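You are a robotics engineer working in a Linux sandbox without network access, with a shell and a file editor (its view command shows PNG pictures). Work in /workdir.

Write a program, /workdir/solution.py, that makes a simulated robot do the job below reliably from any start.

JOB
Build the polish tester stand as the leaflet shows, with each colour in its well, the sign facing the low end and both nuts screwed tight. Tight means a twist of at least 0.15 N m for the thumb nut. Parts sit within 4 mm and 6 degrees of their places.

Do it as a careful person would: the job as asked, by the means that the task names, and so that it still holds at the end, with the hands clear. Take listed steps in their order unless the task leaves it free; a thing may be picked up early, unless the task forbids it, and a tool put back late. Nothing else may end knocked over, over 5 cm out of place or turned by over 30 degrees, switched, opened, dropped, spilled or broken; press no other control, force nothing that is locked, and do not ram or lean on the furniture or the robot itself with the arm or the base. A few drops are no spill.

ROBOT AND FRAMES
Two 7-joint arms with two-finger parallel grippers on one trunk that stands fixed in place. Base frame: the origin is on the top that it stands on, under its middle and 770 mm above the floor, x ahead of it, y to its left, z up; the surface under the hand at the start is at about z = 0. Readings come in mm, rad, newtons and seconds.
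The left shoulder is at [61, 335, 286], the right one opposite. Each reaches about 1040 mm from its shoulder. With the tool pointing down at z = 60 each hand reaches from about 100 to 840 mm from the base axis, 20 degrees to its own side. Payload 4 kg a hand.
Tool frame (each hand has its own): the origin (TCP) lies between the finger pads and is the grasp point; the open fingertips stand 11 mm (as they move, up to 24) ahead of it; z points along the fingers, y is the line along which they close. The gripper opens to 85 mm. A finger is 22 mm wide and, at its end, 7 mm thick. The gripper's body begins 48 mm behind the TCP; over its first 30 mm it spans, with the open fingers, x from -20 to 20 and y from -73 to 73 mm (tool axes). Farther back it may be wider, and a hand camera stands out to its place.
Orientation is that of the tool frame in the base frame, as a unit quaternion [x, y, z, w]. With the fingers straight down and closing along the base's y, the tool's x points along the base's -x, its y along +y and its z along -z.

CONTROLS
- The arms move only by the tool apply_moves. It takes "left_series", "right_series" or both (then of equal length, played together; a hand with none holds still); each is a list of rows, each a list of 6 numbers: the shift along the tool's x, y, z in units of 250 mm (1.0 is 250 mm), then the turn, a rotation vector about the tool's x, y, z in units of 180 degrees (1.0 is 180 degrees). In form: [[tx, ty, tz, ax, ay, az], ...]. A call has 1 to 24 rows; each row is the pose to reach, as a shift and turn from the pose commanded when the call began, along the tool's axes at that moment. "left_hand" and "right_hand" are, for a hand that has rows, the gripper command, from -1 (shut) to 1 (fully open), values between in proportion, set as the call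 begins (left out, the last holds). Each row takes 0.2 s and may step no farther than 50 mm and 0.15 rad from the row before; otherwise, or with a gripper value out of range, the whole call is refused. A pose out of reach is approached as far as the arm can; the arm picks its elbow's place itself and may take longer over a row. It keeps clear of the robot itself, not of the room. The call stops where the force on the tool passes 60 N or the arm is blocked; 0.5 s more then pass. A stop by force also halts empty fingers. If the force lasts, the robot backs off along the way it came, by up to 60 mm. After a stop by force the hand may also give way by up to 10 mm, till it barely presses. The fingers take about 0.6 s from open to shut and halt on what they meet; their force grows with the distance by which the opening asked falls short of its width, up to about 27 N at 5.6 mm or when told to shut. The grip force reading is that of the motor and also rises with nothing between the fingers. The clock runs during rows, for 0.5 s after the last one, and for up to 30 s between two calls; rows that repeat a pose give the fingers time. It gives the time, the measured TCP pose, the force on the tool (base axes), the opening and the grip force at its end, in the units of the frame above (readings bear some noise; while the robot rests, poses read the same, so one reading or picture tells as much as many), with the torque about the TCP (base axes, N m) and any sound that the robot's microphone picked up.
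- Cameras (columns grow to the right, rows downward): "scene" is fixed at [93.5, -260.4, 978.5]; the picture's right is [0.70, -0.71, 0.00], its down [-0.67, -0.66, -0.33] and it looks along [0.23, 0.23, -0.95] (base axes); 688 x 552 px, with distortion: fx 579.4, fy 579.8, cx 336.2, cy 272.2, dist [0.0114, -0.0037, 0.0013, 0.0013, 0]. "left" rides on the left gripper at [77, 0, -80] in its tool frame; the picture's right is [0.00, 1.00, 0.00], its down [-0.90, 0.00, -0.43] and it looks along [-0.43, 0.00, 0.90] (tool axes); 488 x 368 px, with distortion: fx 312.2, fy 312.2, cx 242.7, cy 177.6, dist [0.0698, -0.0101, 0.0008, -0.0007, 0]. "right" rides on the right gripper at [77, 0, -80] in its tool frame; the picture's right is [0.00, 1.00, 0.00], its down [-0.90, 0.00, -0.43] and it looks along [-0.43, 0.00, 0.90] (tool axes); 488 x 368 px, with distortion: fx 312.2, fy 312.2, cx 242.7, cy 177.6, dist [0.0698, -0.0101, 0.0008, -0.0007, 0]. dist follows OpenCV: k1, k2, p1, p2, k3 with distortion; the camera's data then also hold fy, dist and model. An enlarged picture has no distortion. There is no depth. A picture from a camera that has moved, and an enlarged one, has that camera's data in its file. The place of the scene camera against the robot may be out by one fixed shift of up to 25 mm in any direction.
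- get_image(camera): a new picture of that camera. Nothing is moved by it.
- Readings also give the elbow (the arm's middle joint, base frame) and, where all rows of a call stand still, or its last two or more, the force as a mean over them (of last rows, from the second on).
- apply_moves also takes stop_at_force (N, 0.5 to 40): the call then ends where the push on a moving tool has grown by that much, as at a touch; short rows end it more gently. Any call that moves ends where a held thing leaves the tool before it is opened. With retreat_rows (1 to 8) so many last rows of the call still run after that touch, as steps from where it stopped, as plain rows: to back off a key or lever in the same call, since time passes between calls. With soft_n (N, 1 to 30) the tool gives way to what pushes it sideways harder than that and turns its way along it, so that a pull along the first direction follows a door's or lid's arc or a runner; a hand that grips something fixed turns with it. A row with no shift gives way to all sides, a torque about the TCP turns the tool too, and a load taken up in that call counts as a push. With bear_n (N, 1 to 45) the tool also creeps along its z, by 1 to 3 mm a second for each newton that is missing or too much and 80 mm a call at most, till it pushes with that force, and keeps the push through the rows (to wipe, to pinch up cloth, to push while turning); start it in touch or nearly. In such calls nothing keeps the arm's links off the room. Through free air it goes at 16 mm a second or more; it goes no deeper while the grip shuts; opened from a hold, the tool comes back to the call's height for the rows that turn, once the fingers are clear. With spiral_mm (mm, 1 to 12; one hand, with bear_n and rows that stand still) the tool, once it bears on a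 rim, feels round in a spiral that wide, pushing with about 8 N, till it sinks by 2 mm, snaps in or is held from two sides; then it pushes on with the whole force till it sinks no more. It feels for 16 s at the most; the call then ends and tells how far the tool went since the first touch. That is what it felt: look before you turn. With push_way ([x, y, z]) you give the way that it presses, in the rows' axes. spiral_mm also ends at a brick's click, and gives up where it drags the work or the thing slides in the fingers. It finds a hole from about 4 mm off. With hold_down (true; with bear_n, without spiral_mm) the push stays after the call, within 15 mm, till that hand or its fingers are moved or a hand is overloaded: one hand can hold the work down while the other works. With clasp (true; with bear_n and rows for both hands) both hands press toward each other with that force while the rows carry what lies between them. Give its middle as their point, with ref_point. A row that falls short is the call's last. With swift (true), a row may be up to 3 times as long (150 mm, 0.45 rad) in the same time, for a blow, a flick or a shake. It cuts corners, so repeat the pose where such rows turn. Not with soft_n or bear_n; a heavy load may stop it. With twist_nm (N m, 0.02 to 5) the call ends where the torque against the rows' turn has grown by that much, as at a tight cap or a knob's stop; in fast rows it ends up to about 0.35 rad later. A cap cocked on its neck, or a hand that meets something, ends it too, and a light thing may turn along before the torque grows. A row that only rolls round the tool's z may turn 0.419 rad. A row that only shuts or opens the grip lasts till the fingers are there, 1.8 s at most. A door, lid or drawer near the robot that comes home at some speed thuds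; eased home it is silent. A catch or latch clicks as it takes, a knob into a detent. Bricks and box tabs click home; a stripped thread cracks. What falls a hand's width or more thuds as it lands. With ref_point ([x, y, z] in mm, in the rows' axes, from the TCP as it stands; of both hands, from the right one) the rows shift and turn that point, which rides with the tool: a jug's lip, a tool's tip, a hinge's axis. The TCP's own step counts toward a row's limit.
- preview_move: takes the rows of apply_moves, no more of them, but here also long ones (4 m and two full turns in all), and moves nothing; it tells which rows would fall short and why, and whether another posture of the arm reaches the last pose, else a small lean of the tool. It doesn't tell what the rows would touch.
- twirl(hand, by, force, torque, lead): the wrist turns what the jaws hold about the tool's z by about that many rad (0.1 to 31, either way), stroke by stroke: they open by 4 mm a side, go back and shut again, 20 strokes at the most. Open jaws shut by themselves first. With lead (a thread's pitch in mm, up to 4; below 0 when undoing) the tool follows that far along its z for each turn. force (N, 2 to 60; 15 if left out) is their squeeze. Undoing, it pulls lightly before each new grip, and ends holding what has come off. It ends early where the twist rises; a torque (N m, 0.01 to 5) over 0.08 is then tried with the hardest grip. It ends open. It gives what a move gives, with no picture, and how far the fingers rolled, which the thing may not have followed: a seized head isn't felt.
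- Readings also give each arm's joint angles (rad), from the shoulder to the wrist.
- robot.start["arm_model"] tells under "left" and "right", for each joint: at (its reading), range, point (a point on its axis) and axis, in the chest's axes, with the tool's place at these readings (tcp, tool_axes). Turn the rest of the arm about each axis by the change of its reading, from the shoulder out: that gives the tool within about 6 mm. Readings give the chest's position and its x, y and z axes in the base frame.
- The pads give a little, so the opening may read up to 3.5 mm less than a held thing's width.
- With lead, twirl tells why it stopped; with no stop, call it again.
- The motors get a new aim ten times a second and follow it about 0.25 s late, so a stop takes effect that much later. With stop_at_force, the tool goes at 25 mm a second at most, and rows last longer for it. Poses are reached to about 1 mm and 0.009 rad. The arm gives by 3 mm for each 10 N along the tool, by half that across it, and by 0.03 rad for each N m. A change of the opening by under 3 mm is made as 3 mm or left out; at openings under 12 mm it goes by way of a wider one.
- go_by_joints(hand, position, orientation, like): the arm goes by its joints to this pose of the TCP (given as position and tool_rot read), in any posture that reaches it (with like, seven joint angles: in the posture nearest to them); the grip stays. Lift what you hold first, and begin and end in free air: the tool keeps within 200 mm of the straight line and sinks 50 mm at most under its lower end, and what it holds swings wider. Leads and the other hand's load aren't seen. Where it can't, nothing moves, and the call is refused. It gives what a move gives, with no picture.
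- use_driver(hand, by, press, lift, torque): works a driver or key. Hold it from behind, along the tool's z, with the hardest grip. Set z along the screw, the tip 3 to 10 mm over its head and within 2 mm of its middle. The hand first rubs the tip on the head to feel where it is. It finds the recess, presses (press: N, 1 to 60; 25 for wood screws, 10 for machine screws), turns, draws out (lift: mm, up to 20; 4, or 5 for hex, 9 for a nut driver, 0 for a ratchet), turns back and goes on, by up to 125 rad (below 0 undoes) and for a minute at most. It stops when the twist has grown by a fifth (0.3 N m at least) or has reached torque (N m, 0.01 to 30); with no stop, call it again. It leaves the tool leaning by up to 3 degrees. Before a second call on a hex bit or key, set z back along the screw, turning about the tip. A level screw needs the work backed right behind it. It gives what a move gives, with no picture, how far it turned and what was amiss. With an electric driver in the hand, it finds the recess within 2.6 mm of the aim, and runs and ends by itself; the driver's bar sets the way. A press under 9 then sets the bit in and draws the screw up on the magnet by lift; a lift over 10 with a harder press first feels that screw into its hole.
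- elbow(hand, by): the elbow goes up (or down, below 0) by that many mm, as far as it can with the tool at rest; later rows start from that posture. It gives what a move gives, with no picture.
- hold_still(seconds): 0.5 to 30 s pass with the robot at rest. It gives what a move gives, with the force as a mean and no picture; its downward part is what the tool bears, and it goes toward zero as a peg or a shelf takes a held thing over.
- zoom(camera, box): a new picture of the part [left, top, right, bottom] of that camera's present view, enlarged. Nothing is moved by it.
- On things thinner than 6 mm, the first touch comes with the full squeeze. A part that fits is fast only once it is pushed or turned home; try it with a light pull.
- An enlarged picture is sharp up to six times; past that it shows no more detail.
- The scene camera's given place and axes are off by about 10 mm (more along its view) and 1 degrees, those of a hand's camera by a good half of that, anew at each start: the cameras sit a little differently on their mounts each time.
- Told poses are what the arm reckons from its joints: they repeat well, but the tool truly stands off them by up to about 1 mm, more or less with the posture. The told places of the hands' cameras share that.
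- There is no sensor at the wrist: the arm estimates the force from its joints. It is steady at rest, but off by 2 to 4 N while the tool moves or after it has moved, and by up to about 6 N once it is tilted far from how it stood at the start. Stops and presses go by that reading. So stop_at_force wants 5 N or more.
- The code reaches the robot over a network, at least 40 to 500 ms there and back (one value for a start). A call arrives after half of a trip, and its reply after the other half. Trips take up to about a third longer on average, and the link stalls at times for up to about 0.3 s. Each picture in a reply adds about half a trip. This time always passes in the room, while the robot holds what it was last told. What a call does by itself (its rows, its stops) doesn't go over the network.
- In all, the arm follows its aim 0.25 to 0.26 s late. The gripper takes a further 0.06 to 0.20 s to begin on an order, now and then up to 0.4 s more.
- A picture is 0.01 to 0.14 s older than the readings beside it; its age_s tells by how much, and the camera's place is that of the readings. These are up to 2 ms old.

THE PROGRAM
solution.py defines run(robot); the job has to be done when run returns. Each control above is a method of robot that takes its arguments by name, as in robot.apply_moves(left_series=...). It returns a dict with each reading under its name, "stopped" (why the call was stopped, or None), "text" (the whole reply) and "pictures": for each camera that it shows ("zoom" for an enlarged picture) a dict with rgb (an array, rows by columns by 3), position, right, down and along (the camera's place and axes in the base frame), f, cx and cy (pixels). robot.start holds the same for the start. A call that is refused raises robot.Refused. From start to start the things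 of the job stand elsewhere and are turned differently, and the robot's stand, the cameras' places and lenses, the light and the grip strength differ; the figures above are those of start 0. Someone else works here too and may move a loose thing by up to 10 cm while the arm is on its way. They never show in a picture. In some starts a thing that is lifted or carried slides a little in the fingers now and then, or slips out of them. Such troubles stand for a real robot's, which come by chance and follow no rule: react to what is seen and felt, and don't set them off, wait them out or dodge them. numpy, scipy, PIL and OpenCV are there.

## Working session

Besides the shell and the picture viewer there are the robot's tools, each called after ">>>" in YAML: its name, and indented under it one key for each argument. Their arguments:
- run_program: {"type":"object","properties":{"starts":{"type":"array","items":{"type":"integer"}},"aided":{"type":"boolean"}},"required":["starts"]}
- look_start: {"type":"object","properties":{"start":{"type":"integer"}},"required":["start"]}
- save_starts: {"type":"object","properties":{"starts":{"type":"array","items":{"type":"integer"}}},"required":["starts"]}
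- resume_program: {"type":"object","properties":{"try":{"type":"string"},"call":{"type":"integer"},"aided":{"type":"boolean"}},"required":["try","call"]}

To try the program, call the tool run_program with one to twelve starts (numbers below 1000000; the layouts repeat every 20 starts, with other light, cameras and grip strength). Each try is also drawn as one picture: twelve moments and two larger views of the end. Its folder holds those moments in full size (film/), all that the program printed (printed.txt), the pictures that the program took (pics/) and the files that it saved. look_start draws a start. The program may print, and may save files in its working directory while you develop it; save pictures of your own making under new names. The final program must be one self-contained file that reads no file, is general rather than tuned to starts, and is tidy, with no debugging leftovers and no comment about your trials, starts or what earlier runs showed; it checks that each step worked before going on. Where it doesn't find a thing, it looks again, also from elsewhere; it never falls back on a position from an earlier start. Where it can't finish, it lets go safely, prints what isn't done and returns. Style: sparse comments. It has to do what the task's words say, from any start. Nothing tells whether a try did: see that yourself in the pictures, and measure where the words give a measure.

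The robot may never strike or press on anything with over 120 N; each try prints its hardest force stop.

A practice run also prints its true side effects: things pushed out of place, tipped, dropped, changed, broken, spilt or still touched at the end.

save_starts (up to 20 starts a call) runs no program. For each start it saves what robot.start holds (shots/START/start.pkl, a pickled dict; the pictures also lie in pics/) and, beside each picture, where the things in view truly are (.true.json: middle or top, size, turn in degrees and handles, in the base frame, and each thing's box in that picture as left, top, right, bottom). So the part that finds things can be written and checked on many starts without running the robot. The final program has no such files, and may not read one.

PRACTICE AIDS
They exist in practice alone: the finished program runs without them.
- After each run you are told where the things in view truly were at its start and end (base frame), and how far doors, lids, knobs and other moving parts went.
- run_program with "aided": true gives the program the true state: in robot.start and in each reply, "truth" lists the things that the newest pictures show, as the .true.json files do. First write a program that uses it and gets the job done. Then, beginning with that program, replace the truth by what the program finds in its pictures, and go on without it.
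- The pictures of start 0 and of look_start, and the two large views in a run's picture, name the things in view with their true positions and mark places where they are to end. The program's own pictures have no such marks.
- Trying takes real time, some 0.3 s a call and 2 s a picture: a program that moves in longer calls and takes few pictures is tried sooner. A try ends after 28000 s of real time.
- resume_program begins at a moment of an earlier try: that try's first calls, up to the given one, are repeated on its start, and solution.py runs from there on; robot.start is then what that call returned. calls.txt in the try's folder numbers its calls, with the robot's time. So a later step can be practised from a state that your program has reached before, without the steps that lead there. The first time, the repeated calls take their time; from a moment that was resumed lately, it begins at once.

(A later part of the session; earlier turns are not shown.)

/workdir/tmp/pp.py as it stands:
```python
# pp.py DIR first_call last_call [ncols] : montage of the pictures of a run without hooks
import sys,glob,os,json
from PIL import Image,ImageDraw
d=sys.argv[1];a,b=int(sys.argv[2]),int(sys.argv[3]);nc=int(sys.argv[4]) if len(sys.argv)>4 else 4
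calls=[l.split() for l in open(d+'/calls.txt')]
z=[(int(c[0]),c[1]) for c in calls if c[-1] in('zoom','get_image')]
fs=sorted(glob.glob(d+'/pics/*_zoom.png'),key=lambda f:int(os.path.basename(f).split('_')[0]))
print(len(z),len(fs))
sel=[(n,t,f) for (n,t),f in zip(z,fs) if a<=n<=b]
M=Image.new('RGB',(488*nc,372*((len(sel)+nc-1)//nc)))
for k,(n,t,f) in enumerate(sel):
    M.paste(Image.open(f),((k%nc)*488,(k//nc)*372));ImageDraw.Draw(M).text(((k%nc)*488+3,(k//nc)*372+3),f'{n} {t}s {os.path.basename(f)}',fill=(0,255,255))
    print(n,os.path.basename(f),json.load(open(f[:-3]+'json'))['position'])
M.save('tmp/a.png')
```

View /workdir/tmp/a.png

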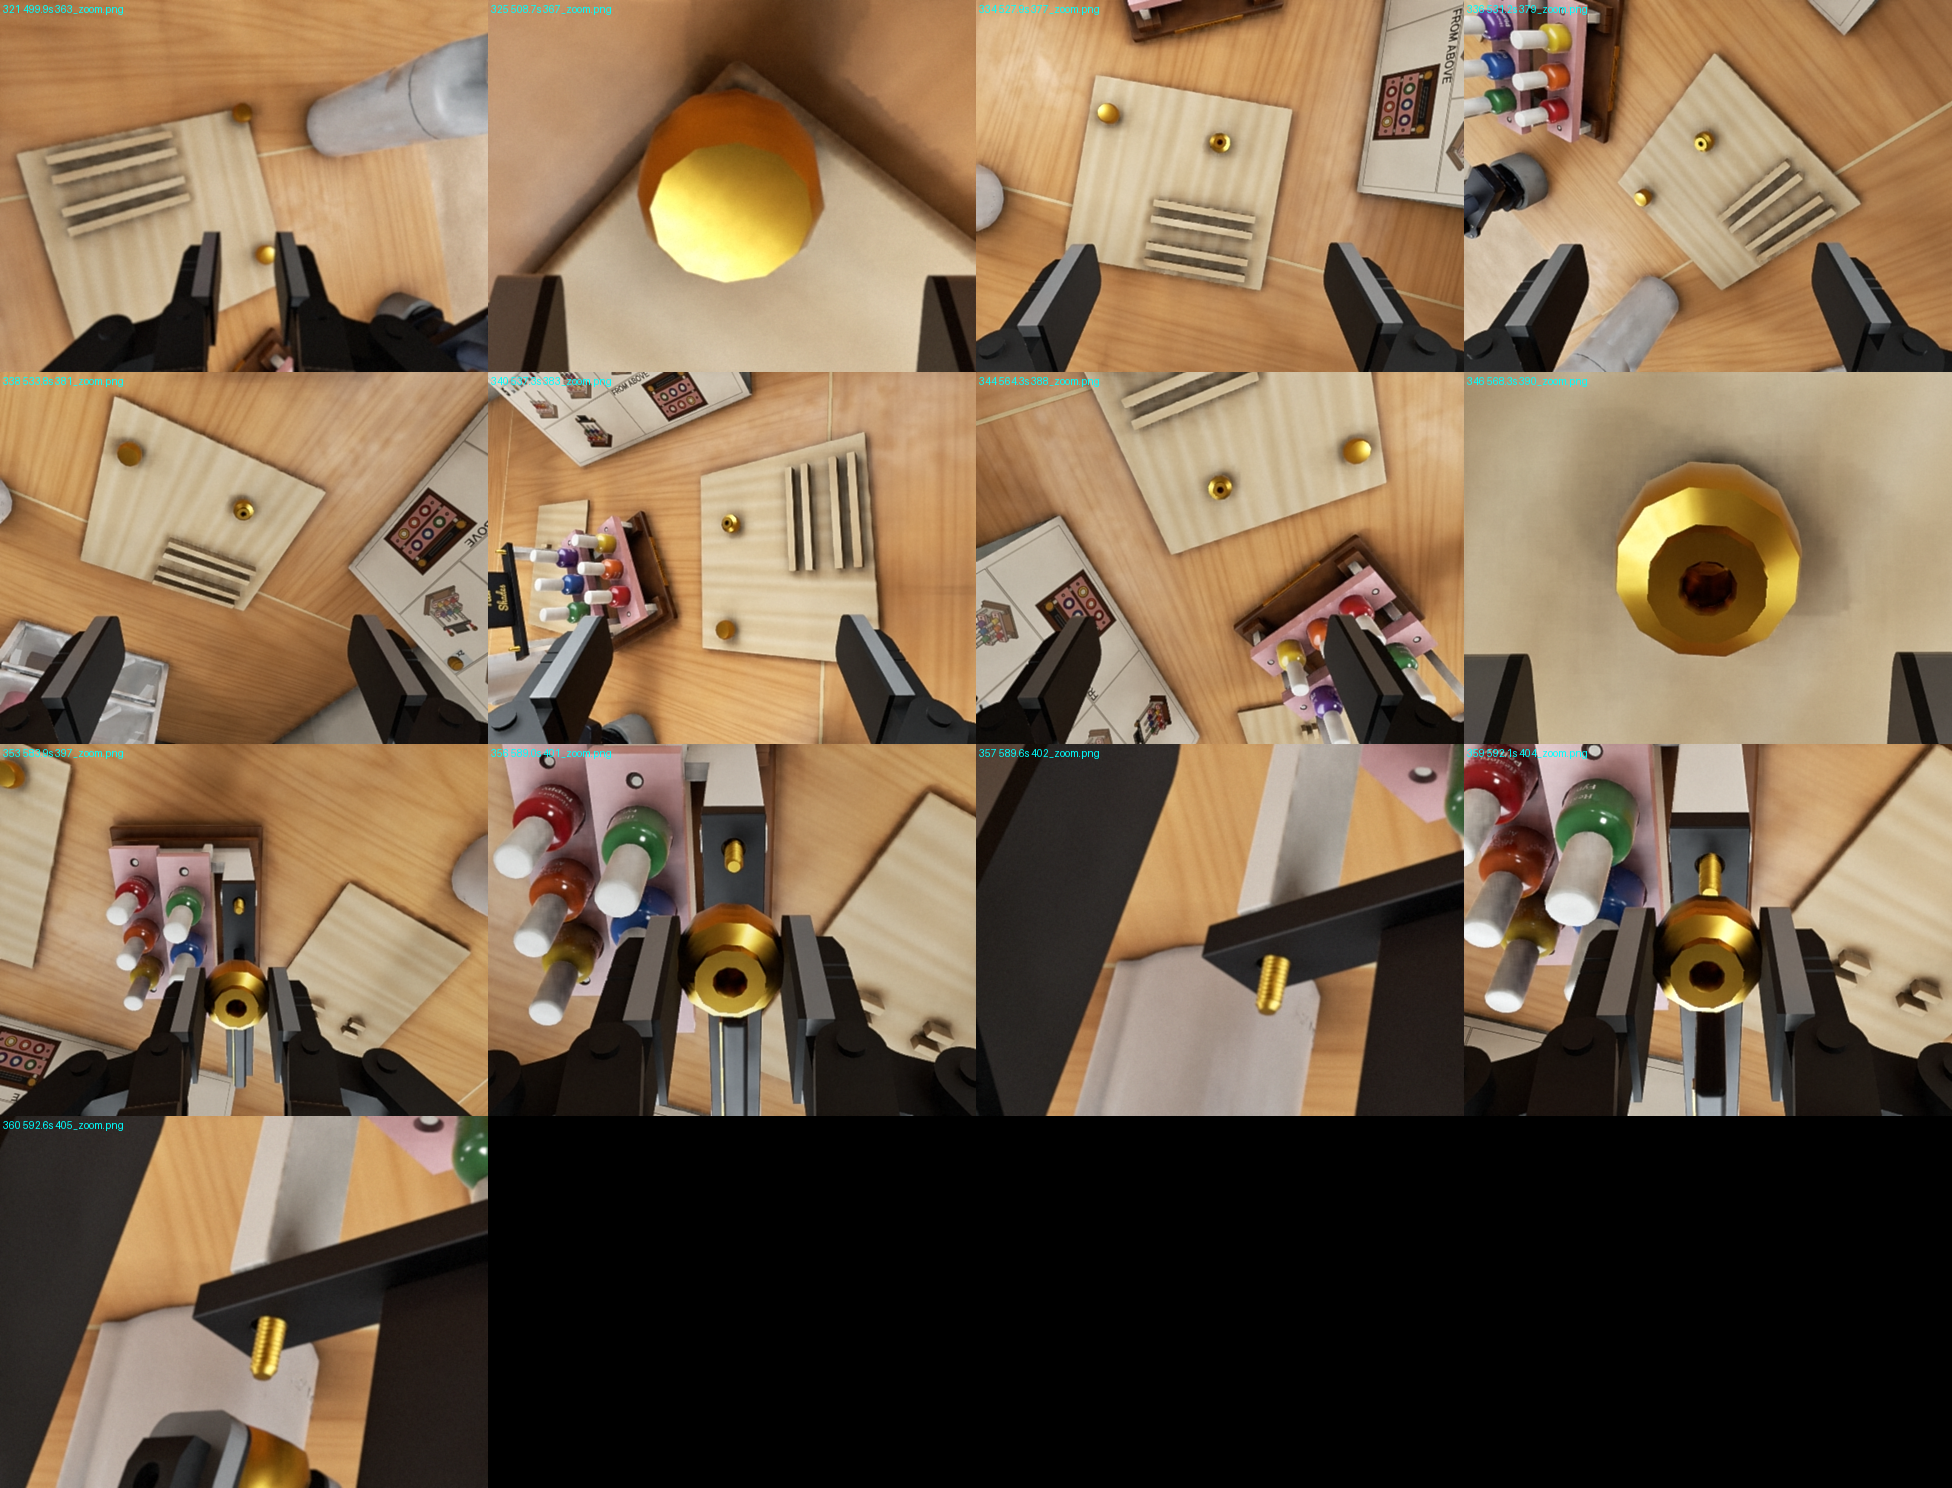

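```bash
cd /workdir && python3 tmp/pp.py runs/026_start190 367 408; grep -n "NUT" src/b_shapes.py src/c_fit.py src/d_find.py src/g_plan.py; sed -n 1,214p src/b_shapes.py
```

```text
578 578
367 412_zoom.png [98.1, 9.4, 273.1]
368 413_zoom.png [268.7, 399.2, 338.6]
371 416_zoom.png [111.9, 16.1, 295.4]
372 417_zoom.png [268.7, 399.2, 338.6]
379 425_zoom.png [105.0, 11.0, 278.6]
380 426_zoom.png [268.7, 399.2, 338.6]
384 430_zoom.png [193.1, 132.0, 324.4]
385 431_zoom.png [268.7, 399.2, 338.6]
389 435_zoom.png [215.4, 61.1, 419.8]
392 438_zoom.png [394.0, 23.0, 354.4]
397 444_zoom.png [90.3, -149.9, 355.8]
401 448_zoom.png [5.8, 186.7, 356.5]
404 452_zoom.png [301.7, -72.0, 478.5]
406 454_zoom.png [282.6, 90.3, 489.3]
408 456_zoom.png [319.8, -194.0, 491.7]
src/b_shapes.py:142:NUT = Shape(turned=[(0, 0, [(0, 0), (7.8, 0), (7.8, 3), (12.6, 6), (12.8, 15), (10.8, 19.5), (0, 19.5)])], holes=[(0, 0, 0, 3.8, -1)])
src/b_shapes.py:166:         NUT: [UPRIGHT, ry(QUARTER), ry(np.pi)]}
src/b_shapes.py:169:ROUND, PLATES = (BOTTLE, NUT), (BASE, LEAFLET, *BOARDS)
src/g_plan.py:17:         NUT: [((0, 0, 11), Y, 25.5, [4, 1, -2], 0)]}


# ---------------------------------------------------------------- shapes (mm, origin under the part)

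def box(x0, x1, y0, y1, z0, z1):
    return np.array([[x0, y0, z0], [x1, y1, z1]], float)


def mirrored(*boxes):
    return list(boxes) + [box(-b[1, 0], -b[0, 0], b[0, 1], b[1, 1], b[0, 2], b[1, 2]) for b in boxes]


def box_distance(P, B):
    """Signed distance of points (..., 3) from boxes (m, 2, 3), as (..., m)."""
    d = np.abs(P[..., None, :] - B.mean(1)) - (B[:, 1] - B[:, 0]) / 2
    return np.linalg.norm(np.maximum(d, 0), axis=-1) + np.minimum(d.max(-1), 0)


def ring(n):
    a = np.arange(n) * 2 * np.pi / n
    return np.c_[np.cos(a), np.sin(a), np.zeros(n)]


class Shape:
    """Boxes, solids turned about an upright axis (x, y, [(radius, z), ...]) and round holes (x, y, z, radius, facing)."""

    def __init__(self, boxes=(), turned=(), holes=()):
        self.boxes = np.array(boxes, float).reshape(-1, 2, 3)
        self.turned = [(np.array([x, y, 0.0]), np.array(p, float)) for x, y, p in turned]
        self.holes = holes
        drums = [(c[0], c[1], (a[0] + b[0]) / 2, a[1], b[1]) for c, p in self.turned for a, b in zip(p, p[1:]) if b[1] > a[1]]
        self.drums = np.array(drums, float).reshape(-1, 5)
        self.hull = np.array([*self.boxes, *(box(x - r, x + r, y - r, y + r, a, b) for x, y, r, a, b in drums)])
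        self.lo, self.hi = self.hull[:, 0].min(0), self.hull[:, 1].max(0)
        self.middle, self.radius = (self.lo + self.hi) / 2, np.linalg.norm(self.hi - self.lo) / 2

    def distance(self, P):
        x, y, r, a, b = self.drums.T
        u, v = np.hypot(P[..., :1] - x, P[..., 1:2] - y) - r, np.abs(P[..., 2:] - (a + b) / 2) - (b - a) / 2
        d = np.hypot(np.maximum(u, 0), np.maximum(v, 0)) + np.minimum(np.maximum(u, v), 0)
        return np.concatenate([box_distance(P, self.boxes), d], -1).min(-1)

    @cached_property
    def edges(self):
        """Samples of the edges: place, direction and the normals of the two faces that meet there."""
        out, E = [], np.eye(3)
        for b in self.boxes:
            for k in range(3):
                i, j = (k + 1) % 3, (k + 2) % 3
                n = max(1, int((b[1, k] - b[0, k] - 2) / min(3, (b[1, k] - b[0, k]) / 5 + 0.5)))
                for si, sj in ((0, 0), (0, 1), (1, 0), (1, 1)):
                    P = np.zeros((n, 3))
                    P[:, k] = b[0, k] + 1 + (np.arange(n) + 0.5) / n * (b[1, k] - b[0, k] - 2)
                    P[:, i], P[:, j] = b[si, i], b[sj, j]
                    u, v = E[i] * (2 * si - 1), E[j] * (2 * sj - 1)
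                    free = np.all([self.distance(P + 0.2 * w) > 0 for w in (u + v, u - v, v - u)], 0)
                    out += [(p, E[k], u, v) for p in P[free]]
        for x, y, z, r, facing in self.holes:
            out += [((x, y, z) + r * d, np.cross(UP, d), facing * UP, -d) for d in ring(int(16 + r))]
        for c, profile in self.turned:
            normals = self.profile_normals(profile)
            for (r, z), a, b in zip(profile[1:], normals, normals[1:]):
                out += [(c + r * d + z * UP, np.cross(UP, d), a[0] * d + a[1] * UP, b[0] * d + b[1] * UP) for d in ring(int(12 + 2 * r))]
        return np.array(out)

    @staticmethod
    def profile_normals(profile):
        d = np.diff(profile, axis=0)
        return unit(np.c_[d[:, 1], -d[:, 0]])

    def outline(self, eye):
        """Edge samples that face an eye (in the shape's frame), the flanks of turned solids included."""
        E = self.edges
        facing = np.einsum("nkj,nj->nk", E[:, 2:], unit(eye - E[:, 0]))
        sharp = np.sum(E[:, 2] * E[:, 3], 1) < 0.65
        out = [E[(facing.max(1) > 0.05) & (sharp | (facing.min(1) < 0.05))]]
        for c, profile in self.turned:
            e = eye - c
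            for a, b, n in zip(profile, profile[1:], self.profile_normals(profile)):
                cos = (a[0] * n[0] - (e[2] - a[1]) * n[1]) / (np.hypot(e[0], e[1]) * n[0] + 1e-9)
                if abs(cos) < 0.97 and b[1] - a[1] > 2:
                    k = int(np.linalg.norm(b - a) / 1.5)
                    S = a + (b - a) * ((np.arange(k) + 0.5) / k)[:, None]
                    for sign in (-1, 1):
                        angle = np.arctan2(e[1], e[0]) + sign * np.arccos(cos)
                        d = np.array([np.cos(angle), np.sin(angle), 0])
                        along, normal = unit((b - a)[0] * d + (b - a)[1] * UP), n[0] * d + n[1] * UP
                        out.append(np.array([(c + r * d + z * UP, along, normal, normal) for r, z in S]))
        return np.concatenate(out)

    def hides(self, P, eye, grow=0.0):
        """Whether the shape stands between each point and the eye, all in its own frame."""
        D = eye - P
        D[np.abs(D) < 1e-6] = 1e-6
        hidden = np.zeros(len(P), bool)
        if len(self.boxes):
            a = (self.boxes[:, 0] - grow - P[:, None]) / D[:, None]
            b = (self.boxes[:, 1] + grow - P[:, None]) / D[:, None]
            near, far = np.minimum(a, b).max(-1), np.maximum(a, b).min(-1)
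            hidden |= (np.minimum(far, 1) > np.maximum(near, 0)).any(1)
        for x, y, r, z0, z1 in self.drums:
            Q, DD = P[:, :2] - (x, y), (D[:, :2] ** 2).sum(1)
            mid = -(Q * D[:, :2]).sum(1) / DD
            half = np.sqrt(np.maximum(mid ** 2 - ((Q ** 2).sum(1) - (r + grow) ** 2) / DD, 0))
            a, b = (z0 - grow - P[:, 2]) / D[:, 2], (z1 + grow - P[:, 2]) / D[:, 2]
            hidden |= np.minimum(np.minimum(mid + half, np.maximum(a, b)), 1) > np.maximum(np.maximum(mid - half, np.minimum(a, b)), 0)
        return hidden

    def silhouette(self):
        """Sets of points whose convex hulls together make up the shape."""
        corners = [np.array(np.meshgrid(*b.T)).reshape(3, -1).T for b in self.boxes]
        return corners + [np.r_[(x, y, a) + r * ring(10), (x, y, b) + r * ring(10)] for x, y, r, a, b in self.drums]

    @cached_property
    def skin(self):
        """Points spread just under the surface."""
        P = qmc.Halton(3, scramble=False).random(6000) * (self.hi - self.lo) + self.lo
        depth = -self.distance(P)
        return P[(depth > 1.5) & (depth < 5)][:70]


SPAN = 74.0          # slots, pegs and studs lie this far to each side of the stand's middle
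WELLS, WELL_Z = (-45.0, 0.0, 45.0), 3.0
PEG_Y, STEP_Z = (-43.0, 9.0), (34.0, 68.0)
NOTCH_Y, NOTCH_Z, POST_Y, POST_Z, STUD_Z = 26.0, 40.7, 55.0, 150.0, 169.2
FLOOR_Z, RAIL_Z, BOARD_Z = 14.0, 28.0, 8.0

BASE = Shape([box(-99.3, 99.3, -81.4, 81.4, 0, 13.2)] + mirrored(
    box(59.6, 68.7, -75.8, 75.8, 13, RAIL_Z), box(79.4, 88.4, -75.8, 75.8, 13, RAIL_Z),
    box(68.7, 79.4, -75.8, -67.2, 13, RAIL_Z), box(68.7, 79.4, 67.2, 75.8, 13, RAIL_Z)))
SIDE = Shape(
    [box(-5, 5, -67, -17, 0, STEP_Z[0]), box(-5, 5, -17, 21.6, 0, STEP_Z[1]), box(-5, 5, 21.6, 30.4, 0, NOTCH_Z),
     box(-5, 5, 30.4, 43, 0, STEP_Z[1]), box(-5, 5, 43, 67, 0, POST_Z)],
    [(0, y, [(3.5, z), (3.5, z + 12.2), (2.3, z + 14.4), (0, z + 14.4)]) for y, z in zip(PEG_Y, STEP_Z)]
    + [(0, POST_Y, [(3, POST_Z), (3, STUD_Z - 1), (2, STUD_Z), (0, STUD_Z)])])
BRACE = Shape([box(-88, 88, -4, 4, 8.2, 35), box(-68.3, 68.3, -4, 4, 0, 8.2)] + mirrored(box(79.7, 88, -4, 4, 0, 8.2)))
TRAY = Shape([box(-87, 87, -22, 22, 0, 15)],
             holes=[(x, 0, 15, 16.2, 1) for x in WELLS] + [(x, 0, z, 4, f) for x in (-SPAN, SPAN) for z, f in ((15, 1), (0, -1))])
SIGN = Shape([box(-87, 87, -11, 11, 0, 8), box(-40.2, 40.2, -4, 4, 8, 56)], holes=[(x, 0, 8, 4, 1) for x in (-SPAN, SPAN)])
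BOTTLE = Shape(turned=[(0, 0, [(0, 0), (14.2, 0), (15.5, 1.5), (15.5, 29), (14.8, 32.5), (12.8, 35.8), (9.5, 38), (7, 38.5),
                               (7, 40), (9.2, 40), (8.8, 72), (0, 72)])])
NUT = Shape(turned=[(0, 0, [(0, 0), (7.8, 0), (7.8, 3), (12.6, 6), (12.8, 15), (10.8, 19.5), (0, 19.5)])], holes=[(0, 0, 0, 3.8, -1)])

BOARDS = Shape([box(-100, 100, -140, 140, 0, BOARD_Z)]), Shape([box(-120, 120, -130, 130, 0, BOARD_Z)])
LEAFLET = Shape([box(-210, 210, 0, 320, 0, 6)])
RACKS = {SIDE: Shape(mirrored(box(6, 14, -67, 67, 0, 13))),
         BRACE: Shape(mirrored(box(24, 56, 4.5, 14, 0, 13), box(24, 56, -14, -4.5, 0, 13)))}

HAND = Shape([box(-22, 22, -66, 66, -95, -48), box(55, 100, -22, 22, -108, -66), box(-66, 0, -24, 24, -122, -70)],
             [(0, 0, [(0, -320), (46, -320), (46, -85), (0, -85)])])
LINK = Shape(turned=[(0, 0, [(0, -50), (55, -50), (55, 390), (0, 390)])])
SHOULDER_POST = Shape(turned=[(0, 0, [(0, 0), (58, 0), (58, 190), (52, 190), (52, 350), (0, 350)])])
SHOULDER = Shape(turned=[(0, 0, [(0, -72), (46, -72), (46, 72), (0, 72)])])
MAST = Shape([box(-100, 88, -55, 55, 0, 110), box(-300, 15, -20, 20, 0, 1000)])
CLUTTER = Shape([box(-900, 900, 140, 600, 0, 345), box(-900, 900, 235, 600, 0, 620)])     # past a board's edge, at the table's ends
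SHELF = Shape([box(-900, 240, -400, 400, 785, 1100)])
WALL = Shape([box(-900, 900, 0, 300, 0, 1000)])

# The ways a thing can lie on a level top, the usual one first.
UPRIGHT, QUARTER = np.eye(4), np.pi / 2
RESTS = {SIDE: [UPRIGHT, ry(QUARTER), ry(-QUARTER)],
         BRACE: [UPRIGHT, rx(QUARTER)],
         TRAY: [UPRIGHT, rx(QUARTER), rx(np.pi)],
         SIGN: [UPRIGHT, rx(rad(-98)), rx(rad(98))],
         BOTTLE: [UPRIGHT, ry(QUARTER), ry(rad(70)), ry(rad(50))],
         NUT: [UPRIGHT, ry(QUARTER), ry(np.pi)]}
# The ways in which it may be set down to be taken anew.
STANCES = {shape: rests if shape in (SIDE, SIGN) else [UPRIGHT, ry(QUARTER)] for shape, rests in RESTS.items()}
ROUND, PLATES = (BOTTLE, NUT), (BASE, LEAFLET, *BOARDS)


def resting(shape, R):
    """The pose in which the shape, turned by R, rests on z = 0 with its middle over the origin."""
    x, y, _ = place(R, shape.middle)
    return at(-x, -y, -carry(R, shape.edges[:, 0])[:, 2].min()) @ R


def nearest_twin(shape, T, like):
    """Of the poses that look the same as T, the one nearest to another."""
    M = T[:3, :3].T @ like[:3, :3]
    a = np.arctan2(M[1, 0] - M[0, 1], M[0, 0] + M[1, 1])
    return T if shape is SIDE else T @ rz(a if shape in ROUND else np.pi * (abs(a) > QUARTER))


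class Body:
    """A shape at pose T, which is None while its place isn't known. A part's slot is where it belongs in the base's frame."""

    def __init__(self, shape, T=None, colour=None, name=None):
        self.shape, self.T, self.colour, self.name = shape, T, colour, name
        self.slot, self.mates, self.last, self.strokes = UPRIGHT, [], None, 0

    @property
    def middle(self):
        return place(self.T, self.shape.middle)

    @property
    def frame(self):
        """Level axes at the body's middle."""
        return pose(self.middle)

    @property
    def points(self):
        return carry(self.T, self.shape.edges[:, 0])

    @property
    def heights(self):
        z = self.points[:, 2]
        return z.min(), z.max()

    def gap_to(self, P):
        return self.shape.distance(carry(inv(self.T), P)).min()

    def forget(self):
        self.last, self.T = self.middle, None
```

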